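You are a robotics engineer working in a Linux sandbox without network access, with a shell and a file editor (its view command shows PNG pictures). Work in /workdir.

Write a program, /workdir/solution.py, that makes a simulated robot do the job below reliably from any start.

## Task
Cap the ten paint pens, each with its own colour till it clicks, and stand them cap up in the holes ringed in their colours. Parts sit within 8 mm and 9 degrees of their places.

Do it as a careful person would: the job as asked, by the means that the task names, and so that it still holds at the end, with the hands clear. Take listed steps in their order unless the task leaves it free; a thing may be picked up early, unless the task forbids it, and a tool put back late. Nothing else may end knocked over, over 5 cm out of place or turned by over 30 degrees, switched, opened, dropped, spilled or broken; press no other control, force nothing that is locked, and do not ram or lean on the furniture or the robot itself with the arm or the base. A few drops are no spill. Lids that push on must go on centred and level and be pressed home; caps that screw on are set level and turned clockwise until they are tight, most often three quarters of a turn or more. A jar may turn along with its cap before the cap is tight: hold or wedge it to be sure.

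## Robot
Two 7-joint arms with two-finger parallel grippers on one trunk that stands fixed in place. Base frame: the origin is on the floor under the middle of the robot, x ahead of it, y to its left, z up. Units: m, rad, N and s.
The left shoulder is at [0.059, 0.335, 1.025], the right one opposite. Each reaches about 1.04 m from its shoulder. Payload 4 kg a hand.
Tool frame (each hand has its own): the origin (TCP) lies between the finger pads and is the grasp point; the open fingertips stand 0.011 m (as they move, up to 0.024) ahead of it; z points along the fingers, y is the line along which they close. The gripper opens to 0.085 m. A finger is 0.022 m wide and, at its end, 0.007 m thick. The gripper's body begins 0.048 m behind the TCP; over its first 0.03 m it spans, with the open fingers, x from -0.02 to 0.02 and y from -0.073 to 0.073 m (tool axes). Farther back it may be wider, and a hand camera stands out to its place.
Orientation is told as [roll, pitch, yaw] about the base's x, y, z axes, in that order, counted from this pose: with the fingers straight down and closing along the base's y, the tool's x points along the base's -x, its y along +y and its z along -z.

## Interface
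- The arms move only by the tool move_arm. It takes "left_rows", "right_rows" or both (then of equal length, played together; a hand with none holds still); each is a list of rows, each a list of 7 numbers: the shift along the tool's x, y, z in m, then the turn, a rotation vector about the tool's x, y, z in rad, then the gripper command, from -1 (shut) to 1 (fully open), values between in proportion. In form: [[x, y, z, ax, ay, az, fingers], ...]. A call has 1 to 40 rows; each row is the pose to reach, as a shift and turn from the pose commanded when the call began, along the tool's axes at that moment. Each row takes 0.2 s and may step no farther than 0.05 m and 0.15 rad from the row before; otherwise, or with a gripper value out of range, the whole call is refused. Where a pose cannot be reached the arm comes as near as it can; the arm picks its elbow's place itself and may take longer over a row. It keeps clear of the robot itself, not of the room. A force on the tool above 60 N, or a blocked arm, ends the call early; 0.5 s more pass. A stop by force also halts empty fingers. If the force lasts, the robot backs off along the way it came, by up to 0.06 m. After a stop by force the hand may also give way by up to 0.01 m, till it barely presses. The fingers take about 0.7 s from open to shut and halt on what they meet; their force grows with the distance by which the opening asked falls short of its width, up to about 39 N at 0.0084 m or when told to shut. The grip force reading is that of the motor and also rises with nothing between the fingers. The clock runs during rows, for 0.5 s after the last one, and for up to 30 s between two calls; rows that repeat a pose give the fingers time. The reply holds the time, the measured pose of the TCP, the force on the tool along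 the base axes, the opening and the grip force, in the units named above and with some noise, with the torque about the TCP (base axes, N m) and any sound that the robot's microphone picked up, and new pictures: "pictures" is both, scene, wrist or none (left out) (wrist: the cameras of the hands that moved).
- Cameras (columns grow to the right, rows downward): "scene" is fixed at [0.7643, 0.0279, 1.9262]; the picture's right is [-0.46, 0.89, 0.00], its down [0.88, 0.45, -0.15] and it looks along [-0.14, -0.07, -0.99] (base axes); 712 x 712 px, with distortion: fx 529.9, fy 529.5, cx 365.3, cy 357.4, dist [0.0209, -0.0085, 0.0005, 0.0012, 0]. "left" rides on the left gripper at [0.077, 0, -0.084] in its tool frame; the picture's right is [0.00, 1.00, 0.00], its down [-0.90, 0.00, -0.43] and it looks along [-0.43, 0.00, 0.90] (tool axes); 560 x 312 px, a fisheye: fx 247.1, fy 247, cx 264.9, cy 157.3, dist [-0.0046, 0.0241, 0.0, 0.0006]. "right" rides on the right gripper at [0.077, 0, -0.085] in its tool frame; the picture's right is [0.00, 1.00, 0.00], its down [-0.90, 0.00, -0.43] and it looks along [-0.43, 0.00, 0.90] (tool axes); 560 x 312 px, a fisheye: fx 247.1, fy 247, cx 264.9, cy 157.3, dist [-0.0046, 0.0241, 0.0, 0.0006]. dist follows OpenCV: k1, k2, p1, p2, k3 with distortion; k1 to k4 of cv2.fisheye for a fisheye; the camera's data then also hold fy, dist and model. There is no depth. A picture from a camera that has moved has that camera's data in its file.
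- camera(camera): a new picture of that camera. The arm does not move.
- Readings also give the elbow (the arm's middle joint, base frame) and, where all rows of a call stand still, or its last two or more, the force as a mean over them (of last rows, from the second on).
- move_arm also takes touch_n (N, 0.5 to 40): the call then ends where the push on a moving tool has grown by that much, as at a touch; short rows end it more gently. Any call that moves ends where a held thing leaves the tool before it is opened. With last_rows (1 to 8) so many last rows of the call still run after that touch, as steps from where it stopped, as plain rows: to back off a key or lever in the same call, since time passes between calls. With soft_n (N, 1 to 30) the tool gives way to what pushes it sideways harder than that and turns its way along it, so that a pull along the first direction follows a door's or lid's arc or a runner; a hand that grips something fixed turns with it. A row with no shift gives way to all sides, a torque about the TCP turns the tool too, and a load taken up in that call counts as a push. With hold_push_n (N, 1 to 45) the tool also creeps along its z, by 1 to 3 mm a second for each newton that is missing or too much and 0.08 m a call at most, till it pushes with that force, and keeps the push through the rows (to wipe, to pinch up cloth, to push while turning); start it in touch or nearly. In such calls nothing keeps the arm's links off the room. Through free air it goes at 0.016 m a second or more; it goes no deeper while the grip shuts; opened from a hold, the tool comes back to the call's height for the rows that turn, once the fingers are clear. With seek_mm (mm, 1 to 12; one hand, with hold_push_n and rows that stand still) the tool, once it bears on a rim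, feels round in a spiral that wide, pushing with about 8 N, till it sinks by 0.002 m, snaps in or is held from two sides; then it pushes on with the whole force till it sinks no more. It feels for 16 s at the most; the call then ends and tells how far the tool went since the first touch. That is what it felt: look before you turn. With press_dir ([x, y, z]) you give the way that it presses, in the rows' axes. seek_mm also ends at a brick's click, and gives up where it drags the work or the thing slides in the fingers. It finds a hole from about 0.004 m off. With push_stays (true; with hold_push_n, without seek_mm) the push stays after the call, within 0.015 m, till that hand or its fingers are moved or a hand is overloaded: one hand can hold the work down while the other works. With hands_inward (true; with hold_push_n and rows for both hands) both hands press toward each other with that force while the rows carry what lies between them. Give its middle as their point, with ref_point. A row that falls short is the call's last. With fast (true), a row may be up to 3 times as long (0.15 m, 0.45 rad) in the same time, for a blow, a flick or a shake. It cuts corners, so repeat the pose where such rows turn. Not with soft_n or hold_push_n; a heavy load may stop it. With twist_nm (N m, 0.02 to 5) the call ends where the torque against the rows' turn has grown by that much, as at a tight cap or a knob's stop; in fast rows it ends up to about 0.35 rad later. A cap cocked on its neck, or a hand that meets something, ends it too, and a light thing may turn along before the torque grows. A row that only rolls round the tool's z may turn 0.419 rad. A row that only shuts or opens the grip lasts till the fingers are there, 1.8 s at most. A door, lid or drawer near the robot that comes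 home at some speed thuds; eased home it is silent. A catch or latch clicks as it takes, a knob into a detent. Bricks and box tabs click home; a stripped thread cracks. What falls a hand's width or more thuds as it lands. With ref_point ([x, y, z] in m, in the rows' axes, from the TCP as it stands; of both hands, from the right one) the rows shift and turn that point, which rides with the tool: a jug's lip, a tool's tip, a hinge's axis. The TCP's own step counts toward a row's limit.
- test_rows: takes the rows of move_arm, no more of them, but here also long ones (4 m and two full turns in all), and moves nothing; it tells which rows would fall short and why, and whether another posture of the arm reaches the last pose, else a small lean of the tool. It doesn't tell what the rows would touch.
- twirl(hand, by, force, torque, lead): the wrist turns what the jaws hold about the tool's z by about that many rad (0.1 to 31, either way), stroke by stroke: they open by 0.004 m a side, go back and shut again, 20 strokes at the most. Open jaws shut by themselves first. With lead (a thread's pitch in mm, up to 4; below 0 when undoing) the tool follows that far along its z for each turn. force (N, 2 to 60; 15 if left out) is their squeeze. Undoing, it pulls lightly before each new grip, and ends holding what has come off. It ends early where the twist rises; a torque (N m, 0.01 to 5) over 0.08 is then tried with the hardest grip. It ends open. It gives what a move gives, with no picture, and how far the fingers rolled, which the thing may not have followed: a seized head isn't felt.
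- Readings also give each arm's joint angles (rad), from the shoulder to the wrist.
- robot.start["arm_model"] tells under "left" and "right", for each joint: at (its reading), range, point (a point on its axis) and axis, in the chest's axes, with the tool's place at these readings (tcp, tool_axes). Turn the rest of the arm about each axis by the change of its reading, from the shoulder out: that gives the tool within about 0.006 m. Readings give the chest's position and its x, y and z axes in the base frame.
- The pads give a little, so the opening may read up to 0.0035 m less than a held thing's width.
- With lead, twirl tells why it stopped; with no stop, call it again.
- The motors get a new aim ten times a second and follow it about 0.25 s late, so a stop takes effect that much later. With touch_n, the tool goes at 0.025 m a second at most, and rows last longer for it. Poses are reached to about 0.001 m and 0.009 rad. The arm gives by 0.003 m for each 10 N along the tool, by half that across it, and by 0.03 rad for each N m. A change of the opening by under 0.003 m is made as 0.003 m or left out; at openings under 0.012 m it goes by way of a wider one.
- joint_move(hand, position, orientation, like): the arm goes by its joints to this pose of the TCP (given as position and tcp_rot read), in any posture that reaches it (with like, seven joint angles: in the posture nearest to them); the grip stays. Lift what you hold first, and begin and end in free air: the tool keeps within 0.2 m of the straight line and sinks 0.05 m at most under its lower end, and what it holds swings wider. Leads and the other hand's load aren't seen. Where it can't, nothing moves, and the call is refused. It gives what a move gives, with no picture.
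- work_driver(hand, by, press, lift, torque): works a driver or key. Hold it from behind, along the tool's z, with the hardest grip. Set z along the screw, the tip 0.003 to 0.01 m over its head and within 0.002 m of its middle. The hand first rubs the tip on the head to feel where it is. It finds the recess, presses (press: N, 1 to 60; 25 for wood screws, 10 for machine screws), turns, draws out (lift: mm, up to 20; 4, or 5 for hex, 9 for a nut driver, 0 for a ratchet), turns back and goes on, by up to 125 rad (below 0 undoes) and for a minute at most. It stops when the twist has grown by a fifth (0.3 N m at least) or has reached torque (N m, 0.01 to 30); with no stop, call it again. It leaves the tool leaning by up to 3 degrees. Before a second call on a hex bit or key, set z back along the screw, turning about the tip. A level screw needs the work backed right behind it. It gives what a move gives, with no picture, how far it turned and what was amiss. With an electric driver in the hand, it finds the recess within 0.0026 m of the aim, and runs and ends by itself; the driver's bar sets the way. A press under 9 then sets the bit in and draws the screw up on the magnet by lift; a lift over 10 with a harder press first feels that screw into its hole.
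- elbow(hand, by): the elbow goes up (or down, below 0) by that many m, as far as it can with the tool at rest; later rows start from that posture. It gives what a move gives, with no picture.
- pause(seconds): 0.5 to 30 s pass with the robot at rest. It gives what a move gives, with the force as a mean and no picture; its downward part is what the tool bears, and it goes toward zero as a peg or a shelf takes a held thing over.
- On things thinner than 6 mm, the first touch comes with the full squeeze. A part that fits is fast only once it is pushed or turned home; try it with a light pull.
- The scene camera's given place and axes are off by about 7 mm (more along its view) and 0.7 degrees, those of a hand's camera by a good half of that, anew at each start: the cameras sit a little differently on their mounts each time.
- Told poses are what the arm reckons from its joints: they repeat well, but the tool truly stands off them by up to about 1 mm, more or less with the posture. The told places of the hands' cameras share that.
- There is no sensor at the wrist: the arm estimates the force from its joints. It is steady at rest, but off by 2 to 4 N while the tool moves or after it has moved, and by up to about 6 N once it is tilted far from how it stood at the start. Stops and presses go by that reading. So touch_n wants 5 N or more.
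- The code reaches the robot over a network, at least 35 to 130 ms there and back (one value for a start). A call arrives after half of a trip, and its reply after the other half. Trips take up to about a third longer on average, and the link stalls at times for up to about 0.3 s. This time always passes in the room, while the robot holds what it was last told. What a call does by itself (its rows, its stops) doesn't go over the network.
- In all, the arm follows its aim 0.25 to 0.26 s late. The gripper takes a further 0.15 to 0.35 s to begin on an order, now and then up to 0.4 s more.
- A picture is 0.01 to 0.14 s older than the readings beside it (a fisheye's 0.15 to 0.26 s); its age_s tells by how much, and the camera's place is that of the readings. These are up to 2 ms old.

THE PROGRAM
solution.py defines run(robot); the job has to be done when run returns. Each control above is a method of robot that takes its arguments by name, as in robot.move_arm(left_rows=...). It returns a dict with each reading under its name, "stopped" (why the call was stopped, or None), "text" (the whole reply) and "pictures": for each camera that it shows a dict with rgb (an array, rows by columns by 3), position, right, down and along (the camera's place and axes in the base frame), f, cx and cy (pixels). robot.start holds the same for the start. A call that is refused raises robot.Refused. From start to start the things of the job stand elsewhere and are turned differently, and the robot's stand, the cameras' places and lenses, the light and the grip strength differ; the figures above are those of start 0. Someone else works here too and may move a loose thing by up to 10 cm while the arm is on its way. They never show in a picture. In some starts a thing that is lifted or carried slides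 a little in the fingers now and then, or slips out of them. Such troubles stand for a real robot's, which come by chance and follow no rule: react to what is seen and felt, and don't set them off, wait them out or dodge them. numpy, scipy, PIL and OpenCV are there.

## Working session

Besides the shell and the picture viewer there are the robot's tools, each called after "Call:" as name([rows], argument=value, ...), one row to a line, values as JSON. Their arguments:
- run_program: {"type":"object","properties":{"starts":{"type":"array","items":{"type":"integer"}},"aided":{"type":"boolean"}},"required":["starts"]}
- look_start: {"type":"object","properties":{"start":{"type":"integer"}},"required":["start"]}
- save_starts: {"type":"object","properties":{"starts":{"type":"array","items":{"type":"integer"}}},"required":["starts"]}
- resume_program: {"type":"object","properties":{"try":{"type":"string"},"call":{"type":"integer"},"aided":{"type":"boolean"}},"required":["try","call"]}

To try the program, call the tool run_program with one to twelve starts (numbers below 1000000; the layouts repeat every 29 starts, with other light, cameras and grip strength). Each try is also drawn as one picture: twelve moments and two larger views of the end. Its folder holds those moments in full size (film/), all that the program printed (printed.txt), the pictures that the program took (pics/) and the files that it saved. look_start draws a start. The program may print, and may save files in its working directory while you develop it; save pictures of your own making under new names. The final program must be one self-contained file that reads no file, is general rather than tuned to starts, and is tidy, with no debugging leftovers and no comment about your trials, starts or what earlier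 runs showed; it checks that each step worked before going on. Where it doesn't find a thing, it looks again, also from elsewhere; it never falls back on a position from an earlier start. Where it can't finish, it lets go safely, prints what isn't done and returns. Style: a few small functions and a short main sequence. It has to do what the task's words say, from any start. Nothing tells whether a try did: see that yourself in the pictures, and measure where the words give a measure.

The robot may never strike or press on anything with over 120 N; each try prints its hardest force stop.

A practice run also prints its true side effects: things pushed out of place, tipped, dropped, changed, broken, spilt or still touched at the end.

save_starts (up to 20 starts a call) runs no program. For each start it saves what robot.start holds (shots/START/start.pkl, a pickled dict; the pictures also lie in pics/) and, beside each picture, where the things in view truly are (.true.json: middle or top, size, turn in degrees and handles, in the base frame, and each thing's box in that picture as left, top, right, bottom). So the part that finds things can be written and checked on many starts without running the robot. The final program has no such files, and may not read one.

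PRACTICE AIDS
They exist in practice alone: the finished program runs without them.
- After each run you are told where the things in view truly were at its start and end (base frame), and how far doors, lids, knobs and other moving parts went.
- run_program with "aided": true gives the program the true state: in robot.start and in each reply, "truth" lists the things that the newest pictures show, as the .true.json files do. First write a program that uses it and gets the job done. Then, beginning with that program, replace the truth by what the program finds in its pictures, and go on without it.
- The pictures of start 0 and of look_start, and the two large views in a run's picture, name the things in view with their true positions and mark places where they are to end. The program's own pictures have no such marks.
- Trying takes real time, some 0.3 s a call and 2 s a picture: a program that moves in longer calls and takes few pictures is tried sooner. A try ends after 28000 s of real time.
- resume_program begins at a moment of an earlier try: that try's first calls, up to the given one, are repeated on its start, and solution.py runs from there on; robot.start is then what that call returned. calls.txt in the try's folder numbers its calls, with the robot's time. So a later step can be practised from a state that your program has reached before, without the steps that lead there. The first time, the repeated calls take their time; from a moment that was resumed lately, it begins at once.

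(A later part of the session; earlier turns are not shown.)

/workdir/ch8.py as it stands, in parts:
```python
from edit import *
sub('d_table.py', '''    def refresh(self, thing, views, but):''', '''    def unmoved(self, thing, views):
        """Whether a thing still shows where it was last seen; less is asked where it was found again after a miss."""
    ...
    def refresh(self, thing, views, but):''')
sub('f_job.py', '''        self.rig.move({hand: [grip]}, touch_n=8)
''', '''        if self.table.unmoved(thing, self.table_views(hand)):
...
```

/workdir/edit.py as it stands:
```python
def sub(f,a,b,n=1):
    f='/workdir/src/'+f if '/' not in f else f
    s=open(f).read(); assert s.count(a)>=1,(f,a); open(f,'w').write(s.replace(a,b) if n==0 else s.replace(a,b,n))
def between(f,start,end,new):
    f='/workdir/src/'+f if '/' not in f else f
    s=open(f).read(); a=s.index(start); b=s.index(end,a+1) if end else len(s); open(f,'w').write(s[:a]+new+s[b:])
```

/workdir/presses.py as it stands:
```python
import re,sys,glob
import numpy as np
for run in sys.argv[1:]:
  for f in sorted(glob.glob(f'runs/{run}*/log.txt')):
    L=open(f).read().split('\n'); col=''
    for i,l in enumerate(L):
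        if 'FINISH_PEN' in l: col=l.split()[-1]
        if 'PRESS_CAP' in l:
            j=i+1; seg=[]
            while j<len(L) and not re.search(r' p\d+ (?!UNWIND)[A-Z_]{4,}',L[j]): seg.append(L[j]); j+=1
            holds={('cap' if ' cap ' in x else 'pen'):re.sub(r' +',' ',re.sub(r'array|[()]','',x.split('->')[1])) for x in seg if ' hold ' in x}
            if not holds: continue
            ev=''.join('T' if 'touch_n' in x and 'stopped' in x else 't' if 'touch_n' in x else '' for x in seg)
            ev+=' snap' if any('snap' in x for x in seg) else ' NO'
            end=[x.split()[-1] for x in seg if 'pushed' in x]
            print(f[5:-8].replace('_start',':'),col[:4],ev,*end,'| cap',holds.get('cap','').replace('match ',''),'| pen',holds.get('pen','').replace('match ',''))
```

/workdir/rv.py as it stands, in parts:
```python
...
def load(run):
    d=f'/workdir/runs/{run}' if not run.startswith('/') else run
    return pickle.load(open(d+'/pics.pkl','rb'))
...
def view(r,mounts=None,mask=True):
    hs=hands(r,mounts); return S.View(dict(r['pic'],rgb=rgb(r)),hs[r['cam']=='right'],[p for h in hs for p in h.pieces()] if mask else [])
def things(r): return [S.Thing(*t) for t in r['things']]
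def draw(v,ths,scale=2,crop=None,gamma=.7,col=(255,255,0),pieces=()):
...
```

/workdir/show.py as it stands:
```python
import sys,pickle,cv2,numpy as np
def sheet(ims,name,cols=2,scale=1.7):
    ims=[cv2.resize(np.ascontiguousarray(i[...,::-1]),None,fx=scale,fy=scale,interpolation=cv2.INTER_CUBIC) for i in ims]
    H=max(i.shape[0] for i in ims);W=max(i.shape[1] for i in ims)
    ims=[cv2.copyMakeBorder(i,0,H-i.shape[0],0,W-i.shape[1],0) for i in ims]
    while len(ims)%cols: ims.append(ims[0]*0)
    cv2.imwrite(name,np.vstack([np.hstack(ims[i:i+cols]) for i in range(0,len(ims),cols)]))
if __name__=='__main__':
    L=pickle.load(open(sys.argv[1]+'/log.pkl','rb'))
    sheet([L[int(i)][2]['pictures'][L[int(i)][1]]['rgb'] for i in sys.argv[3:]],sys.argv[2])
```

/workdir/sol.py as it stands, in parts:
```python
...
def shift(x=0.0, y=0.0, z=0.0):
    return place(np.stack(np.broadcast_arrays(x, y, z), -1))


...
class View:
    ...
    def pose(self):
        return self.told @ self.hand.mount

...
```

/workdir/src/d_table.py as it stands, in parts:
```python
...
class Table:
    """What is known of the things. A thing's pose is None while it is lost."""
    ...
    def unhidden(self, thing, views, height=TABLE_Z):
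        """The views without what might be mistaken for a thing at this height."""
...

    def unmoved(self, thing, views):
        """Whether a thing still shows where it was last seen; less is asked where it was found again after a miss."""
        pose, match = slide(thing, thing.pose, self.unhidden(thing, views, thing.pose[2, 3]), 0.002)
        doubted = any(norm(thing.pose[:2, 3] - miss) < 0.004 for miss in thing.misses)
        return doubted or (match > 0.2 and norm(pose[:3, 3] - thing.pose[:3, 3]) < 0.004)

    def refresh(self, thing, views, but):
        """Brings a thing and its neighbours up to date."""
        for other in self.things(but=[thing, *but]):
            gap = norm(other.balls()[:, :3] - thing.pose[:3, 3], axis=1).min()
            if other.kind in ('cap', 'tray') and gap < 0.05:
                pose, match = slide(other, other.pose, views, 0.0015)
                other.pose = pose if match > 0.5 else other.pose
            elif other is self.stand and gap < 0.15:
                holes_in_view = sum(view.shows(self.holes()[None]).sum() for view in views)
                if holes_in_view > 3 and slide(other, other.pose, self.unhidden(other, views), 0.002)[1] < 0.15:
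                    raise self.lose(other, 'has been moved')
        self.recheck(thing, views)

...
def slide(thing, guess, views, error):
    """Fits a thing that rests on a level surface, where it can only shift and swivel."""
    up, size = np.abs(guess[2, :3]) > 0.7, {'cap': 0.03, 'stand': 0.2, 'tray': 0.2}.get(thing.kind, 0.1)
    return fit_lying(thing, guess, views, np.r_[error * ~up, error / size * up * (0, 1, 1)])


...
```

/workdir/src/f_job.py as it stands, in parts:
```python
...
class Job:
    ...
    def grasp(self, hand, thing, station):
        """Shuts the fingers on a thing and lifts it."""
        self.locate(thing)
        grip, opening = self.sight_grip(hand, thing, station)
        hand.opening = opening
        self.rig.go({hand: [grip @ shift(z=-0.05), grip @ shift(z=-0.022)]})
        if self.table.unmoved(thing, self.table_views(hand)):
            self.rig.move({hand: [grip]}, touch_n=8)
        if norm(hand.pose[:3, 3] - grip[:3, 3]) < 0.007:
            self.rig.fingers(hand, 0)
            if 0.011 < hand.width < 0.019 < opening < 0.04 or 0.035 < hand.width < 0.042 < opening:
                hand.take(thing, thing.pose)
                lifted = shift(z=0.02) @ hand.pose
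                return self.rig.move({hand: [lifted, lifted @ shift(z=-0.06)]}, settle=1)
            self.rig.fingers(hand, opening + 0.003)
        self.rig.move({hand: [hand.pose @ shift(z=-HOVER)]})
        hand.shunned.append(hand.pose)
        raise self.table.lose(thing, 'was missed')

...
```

```bash
cd /workdir; for d in runs/024_*; do echo == $d; grep -E "UNMOVED False|SETBACK" $d/log.txt; done; echo; grep -h "UNMOVED True" runs/024_*/log.txt | sed -E 's/.*UNMOVED True (\w+) (\w+).*match ([0-9.]+) moved ([0-9.]+).*/\3 \4 \1 \2/' | sort -n | head -20; echo; grep -h "UNMOVED True" runs/024_*/log.txt | sed -E 's/.*UNMOVED True (\w+) (\w+).*match ([0-9.]+) moved ([0-9.]+).*/\4 \3 \1 \2/' | sort -rn | head -10; grep -h UNMOVED runs/024_*/log.txt | wc -l
```

```text
== runs/024_start103
== runs/024_start116
 1572  574.9 c397 p114 SETBACK the yellow cap did not click; it stopped -21 mm short
== runs/024_start118
== runs/024_start121
 1459  543.0 c366 p102   UNMOVED False red cap [ 603.2 -360.9  774.5   92.2   -0. ] match 0.50 moved 5.2 err [0.2 4.1 0.5]
 1461  544.1 c367 p102 SETBACK the red cap was missed
 1843  730.2 c495 p139   UNMOVED False brown cap [ 707.  -435.8  768.5   -3.2   -0. ] match 0.39 moved 5.7 err None
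 1845  731.4 c496 p139 SETBACK the brown cap was missed
== runs/024_start122
  347   93.4 c44 p16   UNMOVED False green cap [ 471.8 -358.9  768.5   82.9    0. ] match 0.00 moved 0.0 err [  8.8 -65.9   0.5]
  350   94.7 c45 p16 SETBACK the green cap was missed
== runs/024_start123

0.31 0.4 brown cap
0.35 0.5 brown pen
0.46 0.2 brown pen
0.48 1.4 black cap
0.49 1.0 brown pen
0.52 0.4 teal pen
0.53 0.2 black pen
0.53 1.6 black pen
0.54 0.4 brown pen
0.54 0.6 teal pen
0.55 0.2 red pen
0.55 1.4 black pen
0.56 0.4 pink pen
0.56 0.4 teal pen
0.56 0.6 black pen
0.56 1.5 black cap
0.57 0.1 blue pen
0.57 0.2 green pen
0.57 0.8 brown cap
0.57 1.2 orange cap

2.5 0.69 red cap
2.2 0.72 black cap
1.6 0.81 pink cap
1.6 0.53 black pen
1.5 0.56 black cap
1.4 0.68 purple cap
1.4 0.66 red cap
1.4 0.55 black pen
1.4 0.48 black cap
1.2 0.87 pink cap
147
```

```bash
cd /workdir; grep -v "   mv" runs/024_start121/log.txt | grep -n -B8 -A14 "UNMOVED False" | grep -v "  find [a-z]* pen" | cut -c1-190; echo; grep -B30 -A12 "did not click" runs/024_start116/log.txt | cut -c1-230
```

```text
177- 1423  524.4 c352 p98 FINISH_PEN red
178- 1423  524.4 c352 p98 GRASP left pen 
179- 1431  531.3 c356 p99   recheck red pen [622.3 257.  781.   -0.   -0. ] match 0.69 err [-0.7  1.  -0. ] moved 1.3
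180- 1431  531.3 c356 p99   grip left red pen cost 0.0 [12.  15.2 -0.9] tilt 1 open 26.5
181- 1436  533.1 c358 p100   UNMOVED True red pen [622.3 257.  781.   -0.   -0. ] match 0.66 moved 0.1 err [-0.7  1.  -0. ]
182- 1443  537.3 c361 p100 GRASP right cap 
183- 1454  541.4 c364 p101   recheck red cap [ 603.2 -360.9  774.5   92.2   -0. ] match 0.70 err [0.2 4.1 0.5] moved 4.0
184- 1454  541.4 c364 p101   grip right red cap cost 0.0 [   0.1   18.1 -175.4] tilt 5 open 21.7
185: 1459  543.0 c366 p102   UNMOVED False red cap [ 603.2 -360.9  774.5   92.2   -0. ] match 0.50 moved 5.2 err [0.2 4.1 0.5]
186- 1461  544.1 c367 p102   lose red cap [ 603.2 -360.9  774.5   92.2   -0. ] match 0.50 err [0.2 4.1 0.5]
187- 1461  544.1 c367 p102 SETBACK the red cap was missed
188- 1461  544.1 c367 p102 FINISH_PEN red
189- 1461  544.1 c367 p102 SURVEY
190- 1500  555.5 c379 p108   find  stand [ 633.2   -1.7  802.  -117.6    0.1] match 0.78 err [0.2 0.3 0. ]
191- 1500  555.5 c379 p108   find  tray [625.  297.3 760.    0.    0. ] match 0.96 err None
192- 1501  555.5 c379 p108   find  tray [ 635.6 -289.6  760.     0.    -0. ] match 0.96 err None
196- 1510  555.5 c379 p108   find red cap [ 603.6 -365.3  774.5   93.6   -0. ] match 0.95 err [ 0.6 -0.3  0.5]
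197- 1511  555.5 c379 p108   find orange cap [ 648.5 -348.1  774.5  118.4   -0. ] match 0.84 err [0.5 0.9 0.5]
198- 1511  555.5 c379 p108   find blue cap [648.5 439.4 768.5  -0.7  -0. ] match 1.00 err None
199- 1512  555.5 c379 p108   find brown cap [ 706.8 -434.4  768.5   -3.3   -0. ] match 0.88 err None
--
247- 1809  708.8 c480 p135   recheck brown pen [ 633.1 -317.6  781.     0.    -0. ] match 0.62 err [ 0.1  1.4 -0. ] moved 0.2
248- 1809  708.8 c480 p135   grip left brown pen cost 1.5 [ 11.9  23.4 -24.8] tilt 29 open 23.8
249- 1813  710.5 c482 p136   UNMOVED True brown pen [ 633.1 -317.6  781.     0.    -0. ] match 0.62 moved 0.2 err [ 0.1  1.4 -0. ]
250- 1819  714.8 c485 p136 GRASP right cap 
251- 1820  714.8 c486 p136   ROUTE 4 crowding 1.8
252- 1829  720.7 c488 p137   recheck brown cap [ 706.  -435.7  768.5   -2.5   -0. ] match 0.34 err None moved 1.5
253- 1836  724.8 c491 p138   recheck brown cap [ 707.  -435.8  768.5   -3.2   -0. ] match 0.85 err None moved 1.0
254- 1840  728.9 c493 p138   grip right brown cap cost 0.5 [ 0. 16. -0.] tilt 2 open 47.0
255: 1843  730.2 c495 p139   UNMOVED False brown cap [ 707.  -435.8  768.5   -3.2   -0. ] match 0.39 moved 5.7 err None
256- 1845  731.4 c496 p139   lose brown cap [ 707.  -435.8  768.5   -3.2   -0. ] match 0.39 err None
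257- 1845  731.4 c496 p139 SETBACK the brown cap was missed
258- 1845  731.4 c496 p139 FINISH_PEN brown
259- 1845  731.4 c496 p139 SURVEY
260- 1874  741.9 c508 p145   find  stand [ 633.3   -2.   802.  -117.7    0.1] match 0.75 err [0.3 0.  0. ]
261- 1874  741.9 c508 p145   find  tray [625.4 297.6 760.    0.    0. ] match 0.99 err None
262- 1875  741.9 c508 p145   find  tray [ 635.8 -289.1  760.    -0.    -0. ] match 0.96 err None
264- 1878  741.9 c508 p145   find orange cap [ 648.8 -348.1  774.5  117.5   -0. ] match 0.97 err [0.8 0.9 0.5]
265- 1879  741.9 c508 p145   find brown cap [ 707.  -434.4  768.5  176.4   -0. ] match 0.91 err None
266- 1880  741.9 c508 p145 GRASP right cap 
267- 1902  755.4 c511 p146   recheck brown cap [ 706.8 -435.1  768.5  176.4   -0. ] match 0.93 err None moved 0.7
268- 1902  755.4 c511 p146   grip right brown cap cost 0.4 [ 1.8 15.7 -0. ] tilt 9 open 46.4
269- 1907  757.0 c513 p147   UNMOVED True brown cap [ 706.8 -435.1  768.5  176.4   -0. ] match 0.87 moved 0.3 err None

 1466  531.6 c371 p109   meet cost 0.9 roll 120 [-4. 15. -0.] pen [ 687.1    0.1 1020.     0.7   -0. ]
 1469  534.4 c372 p109    mv 6    r* p[ 691.4  -46.9 1047.9] w44.5 F[ 0.6 -0.5  0.7] q[-0.5  0.9 -0.7  1.3  0.1]
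 1471  535.5 c373 p109    mv 2    r* p[ 691.   -13.3 1026.8] w44.5 F[ 0.8 -0.3  1.1] q[-0.5  0.9 -0.7  1.2  0.1]
 1473  536.9 c374 p109    mv 1    r* p[ 691.3  -13.1 1027.4] w14.8 F[0.8 0.3 2.4] q[-0.5  0.9 -0.7  1.2  0.1]
 1475  538.0 c375 p109    mv 1    l* p[ 655.7   14.  1028.1] w32.3 F[ 0.5 -0.1 -1.2] q[ 0.   1.2 -1.1  1.2  0.4]
 1477  539.2 c376 p109    mv 3    l* p[ 652.8   74.6 1062.9] w32.3 F[ 0.1  0.1 -1.9] q[ 0.   1.2 -1.1  1.4  0.3]
 1477  539.2 c376 p109 GRASP left cap 
 1484  543.1 c378 p109    mv 16    l* p[553.6 368.4 856.7] w36.5 F[-1.4 -1.1 -0.5] q[ 0.3  1.7 -0.3  0.8  1.3] r* p[ 695.5 -419.7  900.2] w14.8 F[ 2.3 -0.8  1.5] q[-0.   1.3 -0.   0.9  0.2]
 1486  543.1 c379 p110   recheck yellow cap [567.5 358.7 768.5 122.9   0. ] match 0.93 err [ 0.5 -0.3  0.5] moved 0.7
 1487  543.1 c379 p110   grip left yellow cap cost 0.8 [ 10.8  19.4 177.7] tilt 5 open 20.5
 1489  544.7 c380 p110    mv 4    l* p[557.8 367.4 808.6] w20.5 F[-1.2 -1.2 -0.3] q[ 0.3  1.7 -0.3  0.7  1.3]
 1491  544.7 c381 p111   UNMOVED True yellow cap [567.5 358.7 768.5 122.9   0. ] match 0.76 moved 0.8 err [ 0.5 -0.3  0.5]
 1493  546.3 c382 p111    mv 1 {'touch_n': 8}   l* p[560.4 367.8 787.6] w20.5 F[-0.7 -1.2 -0.7] q[ 0.3  1.8 -0.3  0.6  1.3] r p[ 695.5 -419.6  900.2] w14.8 F[ 2.2 -1.2  1.4] q[-0.   1.3 -0.   0.9  0.2]
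 1495  547.5 c383 p111    mv 1    l* p[560.4 368.2 787.6] w16.7 F[-1.5 -0.8  0.2] q[ 0.3  1.8 -0.3  0.6  1.3]
 1498  548.9 c384 p111    mv 4    l* p[555.  367.6 867.5] w16.7 F[-1.2 -1.4 -1.2] q[ 0.3  1.7 -0.2  0.8  1.3]
 1500  548.9 c385 p112   mouth [ 11.   19.6 177.6]
 1500  548.9 c385 p112 PRESS_CAP right left
 1517  556.8 c387 p112    mv 35    l* p[ 726.7  120.7 1036.1] w16.3 F[ 0.5  0.5 -1.5] q[ 0.5  1.2 -1.4  1.3 -2.3] r* p[ 687.3   -9.8 1020.7] w14.8 F[ 1.7 -1.7  1.7] q[-0.5  1.4 -0.5  0.5  0.3]
 1523  556.8 c389 p114   hold left cap [ 11.   19.6 177.6] -> [  10.8   16.1 -177.2] match 0.85 true (array([10.5, 15. ,  0.7]), 60, 63)
 1523  556.8 c389 p114   hold right pen [-4.2 15.3  0.1] -> [-3.1 15.8  0.4] match 0.77 true (array([-1.8, 15.9,  0.4]), 60, 60)
 1523  556.8 c389 p114   meet cost 2.4 roll 90 [ 61.6  21.7 177.6] pen [ 690.7    0.3 1008.6   -0.2   30.3]
 1531  560.0 c390 p114    mv 7    l* p[ 777.3   13.4 1070.7] w16.3 F[ 1.3  0.9 -1.8] q[ 0.5  1.  -1.4  1.2 -2.5]
 1540  563.2 c391 p114    mv 2 {'touch_n': 9} stopped in row 2 (left hand): the force on the tool changed by as much as was asked; the commanded pose now lies on the row's line, as far along as the tool got  l* p[ 732.8   15.8 104
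 1545  565.4 c392 p114    mv 8    l* p[ 731.5   16.3 1045.2] w16.3 F[ 3.5  0.9 -1.2] q[ 0.5  1.3 -1.5  1.1 -2.3]
 1549  566.8 c393 p114    mv 1 {'touch_n': 9} stopped in row 1 (left hand): the force on the tool changed by as much as was asked; the commanded pose now lies on the row's line, as far along as the tool got  l* p[ 725.4   19.2 104
 1555  569.4 c394 p114    mv 10    l* p[ 724.3   19.3 1041.7] w16.3 F[ 2.2  1.  -0.5] q[ 0.4  1.4 -1.5  1.  -2.2]
 1559  570.8 c395 p114    mv 1 {'touch_n': 9} stopped in row 1 (left hand): the force on the tool changed by as much as was asked; the commanded pose now lies on the row's line, as far along as the tool got  l* p[ 719.7   21.  103
 1567  573.8 c396 p114    mv 12    l* p[ 718.1   20.2 1037.7] w16.3 F[3.2 2.  0.2] q[ 0.4  1.4 -1.5  1.  -2.2]
 1567  573.8 c396 p114   pushed -0.021164967063149274 end -22.1
 1572  574.9 c397 p114    mv 2    l* p[ 788.8   11.6 1077.5] w16.7 F[ 0.3  0.1 -0.9] q[ 0.5  0.9 -1.4  1.2 -2.5]
 1572  574.9 c397 p114 SETBACK the yellow cap did not click; it stopped -21 mm short
 1572  574.9 c397 p114 FINISH_PEN yellow
 1572  574.9 c397 p114 PRESS_CAP right left
 1572  574.9 c398 p114   ROUTE 5 crowding 0.0
 1590  582.0 c399 p114    mv 32    l* p[ 679.2  110.  1055.9] w16.7 F[-0.6 -0.4 -0.3] q[ 0.3  1.1 -0.8  1.3  0.2] r* p[ 720.4  -13.6 1031.9] w14.8 F[ 0.3 -1.   0.3] q[-0.1  1.  -1.1  1.2 -2.6]
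 1594  582.0 c401 p116   hold left cap [  10.8   16.1 -177.2] -> [  10.4   15.8 -176.2] match 0.93 true (array([10.3, 15. , -0.9]), 103, 106)
 1594  582.0 c401 p116   hold right pen [-3.1 15.8  0.4] -> [-2.1 15.9  2.8] match 0.61 true (array([-2.3, 16.2, -0.9]), 104, 104)
 1594  582.0 c401 p116   meet cost 2.1 roll 270 [  61.4   13.6 -177.2] pen [ 724.6    0.2 1024.9 -178.   -13.8]
 1598  585.1 c402 p116    mv 7    l* p[ 619.     5.1 1012.7] w16.3 F[-0.4  0.  -1.2] q[ 0.3  1.3 -0.8  1.1  0.1]
 1603  588.2 c403 p116    mv 2 {'touch_n': 9} stopped in row 2 (left hand): the force on the tool changed by as much as was asked; the commanded pose now lies on the row's line, as far along as the tool got  l* p[ 664.9    4.9 102
 1607  590.4 c404 p116    mv 8   snap l* p[ 666.2    5.1 1025.1] w16.7 F[-1.1 -2.3 -0.7] q[ 0.3  1.1 -0.7  1.2  0. ]
 1607  590.4 c404 p116   pushed None end -3.6
 1608  591.5 c405 p116    mv 1    l* p[ 667.4    6.9 1025.5] w32.3 F[ 0.2  0.8 -0.6] q[ 0.3  1.  -0.7  1.2  0. ]
```

```bash
cd /workdir; cat > t65.py <<'EOF'
from rv import *
ims=[]
for run,ids,col in (('024_start121',(101,102),'red'),('024_start121',(138,139),'brown'),('024_start122',(15,16),'green')):
    L=load(run)
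    for i in ids:
        r=L[i-1]; th=[t for t in things(r) if t.kind=='cap' and t.colour==col]
        ims.append(draw(view(r,mask=False),th,3,(th[0].pose[:3,3],200,130)))
sheet(ims,'v/a.png',2,1)
EOF
OMP_NUM_THREADS=1 python3 t65.py
```

```text
(no output)
```

View /workdir/v/a.png

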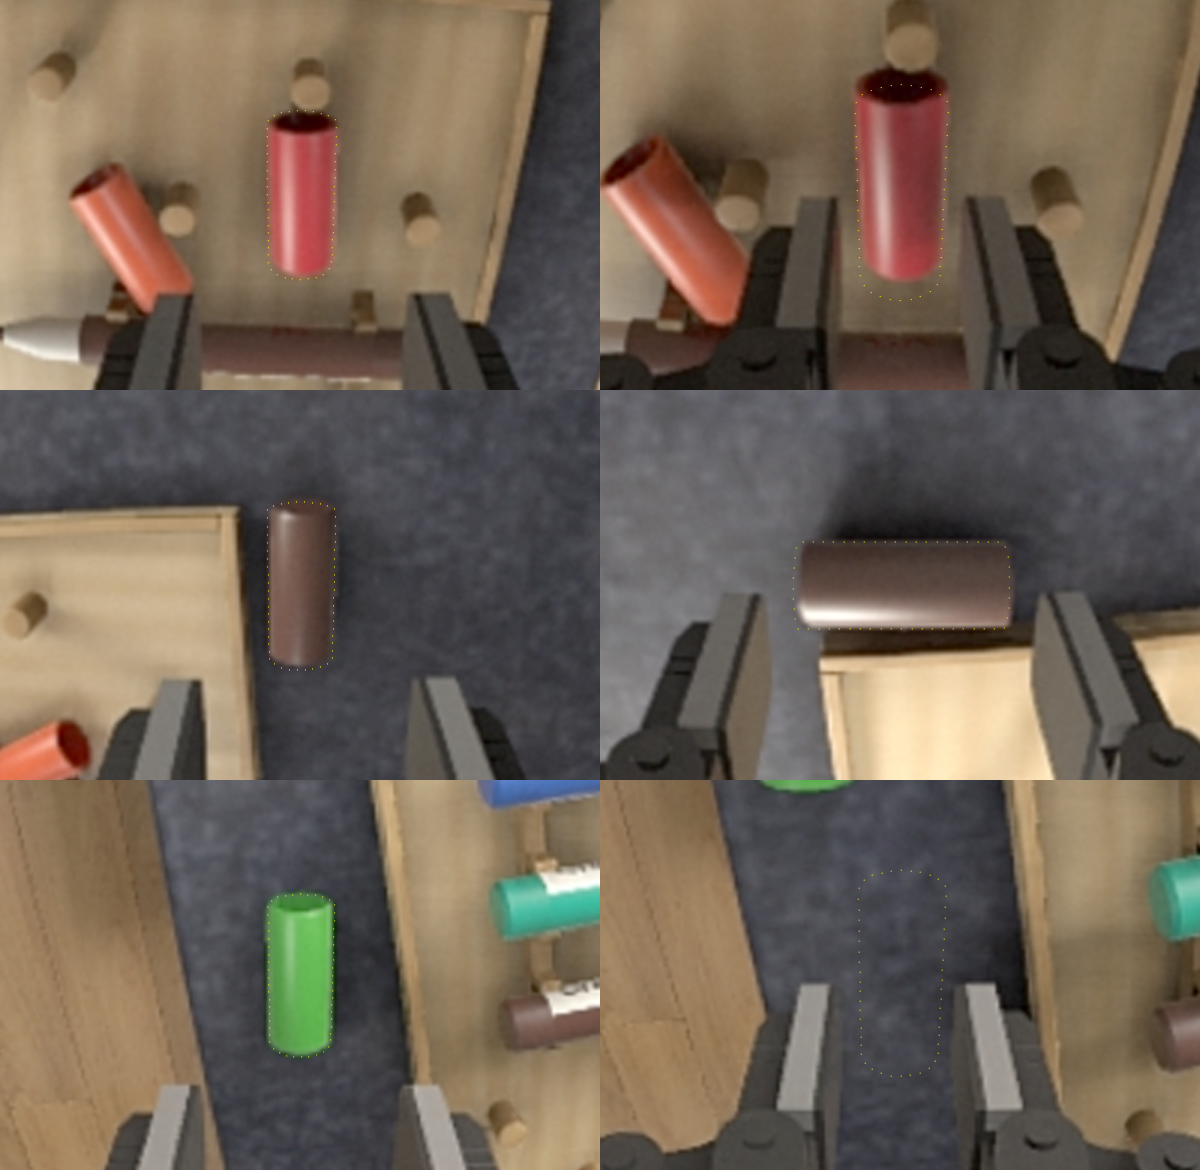

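```bash
cd /workdir; cat > t66.py <<'EOF'
from rv import *
import re
from numpy.linalg import norm
rng=np.random.default_rng(1); good=[]; bad=[]
for d in sorted(glob.glob('runs/024_*')):
    L=load('/workdir/'+d)
    for l in open(d+'/log.txt'):
        m=re.search(r' p(\d+)   UNMOVED (\w+) (\w+) (\w+( pen)?)',l)
        if not m: continue
        r=L[int(m[1])-1]; v=view(r); T=S.Table(.5); T.stood=r['stood']
        for t in things(r):
            if t.kind=='stand': T.stand=t
            elif t.kind=='cap': T.caps[t.colour]=t
            elif 'pen' in t.kind: T.pens[t.colour]=t
        th=(T.caps if m[4]=='cap' else T.pens)[m[3]]
        vs=T.unhidden(th,[v],th.pose[2,3])
        good.append((S.slide(th,th.pose,vs,.001)[1],d[-8:],m[1],m[3],m[4]))
        for _ in range(2):
            a=rng.uniform(0,2*np.pi); rad=rng.uniform(.015,.04); p=S.shift(rad*np.cos(a),rad*np.sin(a))@th.pose
            side=abs((np.linalg.inv(th.pose)@p)[1,3])
            bad.append((S.slide(th,p,vs,.001)[1],d[-8:],m[1],m[3],m[4],round(side*1e3),round(rad*1e3)))
good.sort(); bad.sort(reverse=True)
for g in good[:8]: print('good %.2f'%g[0],*g[1:])
for b in [b for b in bad if b[5]>5][:25]: print('bad %.2f'%b[0],*b[1:])
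print(len(good),len(bad),[(t,np.mean([b[0]>t for b in bad if b[5]>5]).round(3)) for t in (.1,.15,.2,.25)])
EOF
OMP_NUM_THREADS=1 python3 t66.py
```

```text
good 0.00 start122 16 green cap
good 0.31 start103 98 brown cap
good 0.34 start121 139 brown cap
good 0.35 start103 96 brown pen
good 0.42 start121 102 red cap
good 0.46 start123 29 brown pen
good 0.48 start118 31 black cap
good 0.52 start123 111 teal pen
bad 0.51 start123 141 yellow pen 6 24
bad 0.39 start118 85 pink pen 6 19
bad 0.37 start103 85 green cap 11 17
bad 0.35 start116 83 green cap 10 18
bad 0.30 start118 31 black cap 16 27
bad 0.30 start123 111 teal pen 8 17
bad 0.29 start121 74 teal pen 7 17
bad 0.26 start122 67 black pen 6 35
bad 0.23 start122 24 green cap 15 29
bad 0.22 start123 44 black pen 15 27
bad 0.22 start123 57 pink pen 6 26
bad 0.21 start116 66 black pen 8 24
bad 0.21 start116 143 brown cap 6 22
bad 0.18 start116 79 green pen 6 34
bad 0.13 start121 102 red cap 9 34
bad 0.13 start116 68 black cap 29 29
bad 0.10 start121 14 pink pen 7 35
bad 0.10 start118 117 yellow cap 17 17
bad 0.10 start103 111 black pen 21 27
bad 0.09 start121 44 black pen 19 29
bad 0.09 start116 139 brown pen 19 25
bad 0.08 start103 68 red cap 16 17
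bad 0.08 start103 53 purple pen 11 33
bad 0.08 start118 29 black pen 26 34
bad 0.07 start123 115 teal cap 18 18
147 294 [(0.1, np.float64(0.067)), (0.15, np.float64(0.055)), (0.2, np.float64(0.051)), (0.25, np.float64(0.031))]
```

```bash
cd /workdir; grep -B9 -A1 "did not click" runs/024_start116/log.txt | sed -E 's/stopped in row [0-9]+ \(left hand\): the force on the tool changed by as much as was asked; the commanded pose now lies on the row.s line, as far along as the tool got/TOUCH/' | cut -c1-260; python3 presses.py 024 | tail -20
```

```text
 1531  560.0 c390 p114    mv 7    l* p[ 777.3   13.4 1070.7] w16.3 F[ 1.3  0.9 -1.8] q[ 0.5  1.  -1.4  1.2 -2.5]
 1540  563.2 c391 p114    mv 2 {'touch_n': 9} TOUCH  l* p[ 732.8   15.8 1046.1] w16.3 F[2.6 0.9 0.3] q[ 0.5  1.3 -1.5  1.1 -2.3] r p[ 680.9   -7.4 1017.1] w14.8 F[-0.5 -0.4  0.8] q[-0.5  1.4 -0.5  0.5  0.3]
 1545  565.4 c392 p114    mv 8    l* p[ 731.5   16.3 1045.2] w16.3 F[ 3.5  0.9 -1.2] q[ 0.5  1.3 -1.5  1.1 -2.3]
 1549  566.8 c393 p114    mv 1 {'touch_n': 9} TOUCH  l* p[ 725.4   19.2 1042. ] w16.3 F[ 2.3  0.7 -0.7] q[ 0.4  1.4 -1.5  1.  -2.2] r p[ 674.2   -4.8 1013.1] w14.8 F[-0.4 -0.9 -0.1] q[-0.5  1.4 -0.5  0.5  0.3]
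 1555  569.4 c394 p114    mv 10    l* p[ 724.3   19.3 1041.7] w16.3 F[ 2.2  1.  -0.5] q[ 0.4  1.4 -1.5  1.  -2.2]
 1559  570.8 c395 p114    mv 1 {'touch_n': 9} TOUCH  l* p[ 719.7   21.  1037.5] w16.3 F[ 3.1  1.5 -0.2] q[ 0.4  1.4 -1.5  1.  -2.2] r p[ 668.8   -3.1 1008.6] w14.8 F[ 0.1 -1.9  0.8] q[-0.5  1.4 -0.5  0.6  0.3]
 1567  573.8 c396 p114    mv 12    l* p[ 718.1   20.2 1037.7] w16.3 F[3.2 2.  0.2] q[ 0.4  1.4 -1.5  1.  -2.2]
 1567  573.8 c396 p114   pushed -0.021164967063149274 end -22.1
 1572  574.9 c397 p114    mv 2    l* p[ 788.8   11.6 1077.5] w16.7 F[ 0.3  0.1 -0.9] q[ 0.5  0.9 -1.4  1.2 -2.5]
 1572  574.9 c397 p114 SETBACK the yellow cap did not click; it stopped -21 mm short
 1572  574.9 c397 p114 FINISH_PEN yellow
024:122 gree T snap -3.4 | cap  [ -2.9 19.4 -171.9] 0.96 true [-2.5, 18.9, -0.5], 105, 106 | pen  [12.9 15.9 -0.1] 0.65 true [12.8, 15. , -0.3], 105, 105
024:122 teal T snap -4.3 | cap  [-1.6 18.8 6.1] 1.00 true [-0.4, 19.2, -0.7], 75, 74 | pen  [-4.5 16.2 0.5] 0.60 true [-2.6, 14.7, 0.2], 74, 75
024:122 pink T snap -5.3 | cap  [-0.4 19.4 0.7] 0.96 true None | pen  [11.1 15.5 -0.5] 0.63 true [13.6, 16. , -0.2], 75, 76
024:122 blac T snap -5.2 | cap  [ 0.8 18.7 2.5] 0.84 true None | pen  [11.2 17. -3.1] 0.51 true [13.6, 16.9, -0. ], 75, 75
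024:122 red T snap -7.3 | cap  [-0.6 23.9 85.4] 0.38 true [ 0.4, 23.7, -0.2], 45, 44 | pen  [12.1 16.4 -1.1] 0.54 true [13.1, 15.3, -1.5], 45, 45
024:122 yell T snap -7.8 | cap  [ 2.3 20.5 174.1] 0.85 true [ 2.7, 18.6, -0.1], 120, 119 | pen  [ 12. 21.8 -25.4] 0.64 true [12.4, 22.1, 0.9], 120, 120
024:122 blue T snap -4.3 | cap  [ 0.2 21.5 -2.5] 0.98 true None | pen  [11.8 15.1 -0.6] 0.66 true [14.4, 15.8, -0.4], 75, 76
024:122 oran TT snap -19.9 | cap  [ -7.9 19.1 -175.6] 0.92 true [-6.3, 19.4, -0.6], 120, 122 | pen  [ 14.7 21.9 -12.1] 0.54 true [12.7, 20.9, -0.1], 120, 120
024:122 purp T snap -6.1 | cap  [-1.4 18. 3.2] 0.94 true None | pen  [11.3 17.1 -0.9] 0.67 true [13.9, 16.6, 0.5], 75, 75
024:122 brow T snap -6.8 | cap  [ 1.6 22.3 178.6] 0.87 true None | pen  [ 13.5 23.3 -11.4] 0.53 true [13.3, 23.4, 0.4], 120, 120
024:123 gree T snap -4.5 | cap  [-1.1 19.2 3.5] 0.95 true [-2.7, 18.6, 0.3], 75, 73 | pen  [11.1 16.2 0.1] 0.66 true [ 9.8, 15.4, 1.2], 75, 75
024:123 brow T snap -2.6 | cap  [ -0.2 19.5 -179.9] 0.91 true None | pen  [-4.2 15.8 0.5] 0.74 true [-2.3, 15.5, -0.6], 90, 90
024:123 blac T snap -10.0 | cap  [-0.7 26.3 86.3] 0.54 true None | pen  [10.3 18.9 -9. ] 0.48 true [11.8, 17.5, -0.1], 60, 60
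024:123 pink T snap -7.7 | cap  [-0.8 26.7 87. ] 0.70 true None | pen  [10.7 16.4 0.7] 0.65 true [11.9, 16. , 0. ], 45, 45
024:123 purp T snap -4.9 | cap  [ -0.8 20. -174.9] 0.92 true None | pen  [11.5 16.4 2.2] 0.54 true [13.8, 15.7, -1.2], 105, 105
024:123 red T snap -5.9 | cap  [ 0.4 20.1 2.1] 0.96 true [-1. , 19.4, -0.5], 75, 74 | pen  [12. 16.2 -0.6] 0.69 true [11.8, 14.8, 1.5], 75, 75
024:123 oran T snap -6.4 | cap  [ 0.3 19.8 -179.5] 0.98 true [-0.7, 19.1, -0.2], 106, 105 | pen  [ 10.3 23.2 -21.5] 0.68 true [11.4, 22.8, -1.2], 105, 105
024:123 teal T snap -3.5 | cap  [ -0.3 19.1 -175. ] 0.87 true [-2.2, 18.4, -0.1], 90, 91 | pen  [-4.4 16.5 0.5] 0.61 true [-2.1, 16.1, -1.4], 90, 90
024:123 blue T snap -4.6 | cap  [-14.3 18.7 176.7] 0.92 true None | pen  [10.1 15.8 -0.9] 0.68 true [11.4, 15.6, 0.1], 90, 90
024:123 yell T snap -3.6 | cap  [ 10.3 19.1 -179.8] 0.77 true [11.1, 17.6, 0.2], 92, 90 | pen  [ 10.4 24.6 -23.9] 0.70 true [10.4, 24.6, -0.2], 90, 90
```

```bash
cd /workdir; cat > ch9.py <<'EOF'
from edit import *
between('d_table.py', '    def unmoved(', '    def refresh(', '''    def unmoved(self, thing, views):
        """Whether a thing still shows where it was last seen; a place where it was found again is trusted."""
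        found_again = any(norm(thing.pose[:2, 3] - miss) < 0.004 for miss in thing.misses)
        return found_again or slide(thing, thing.pose, self.unhidden(thing, views, thing.pose[2, 3]), 0.001)[1] > 0.2

''')
sub('f_job.py', '"""Shuts the fingers on a thing and lifts it."""', '"""Shuts the fingers on a thing and lifts it, after a last look from just above it."""')
EOF
python3 ch9.py; bash mk.sh; OMP_NUM_THREADS=1 timeout 500 python3 mock.py 5; grep -cE "UNMOVED True" log.txt; grep -E "UNMOVED False|SETBACK|END|Trace" log.txt
cp sol.py solution.py; cp sol.py final_v8.py; rm -rf src_v8; cp -r src src_v8; awk 'length>120' solution.py | wc -l; diff final_v7.py solution.py; md5sum solution.py; python3 -m pyflakes solution.py 2>&1 | head
```

```text
All ten pens are capped and stand in their holes.
22
  115  288.0 c495 p146 END
0
745a746,750
>     def unmoved(self, thing, views):
>         """Whether a thing still shows where it was last seen; a place where it was found again is trusted."""
>         found_again = any(norm(thing.pose[:2, 3] - miss) < 0.004 for miss in thing.misses)
>         return found_again or slide(thing, thing.pose, self.unhidden(thing, views, thing.pose[2, 3]), 0.001)[1] > 0.2
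> 
1146c1151
<         """Shuts the fingers on a thing and lifts it."""
---
>         """Shuts the fingers on a thing and lifts it, after a last look from just above it."""
1151c1156,1157
<         self.rig.move({hand: [grip]}, touch_n=8)
---
>         if self.table.unmoved(thing, self.table_views(hand)):
>             self.rig.move({hand: [grip]}, touch_n=8)
03324d4073a0a11f2d0bcdba4caa6d18  solution.py
python3.13: No module named pyflakes
```

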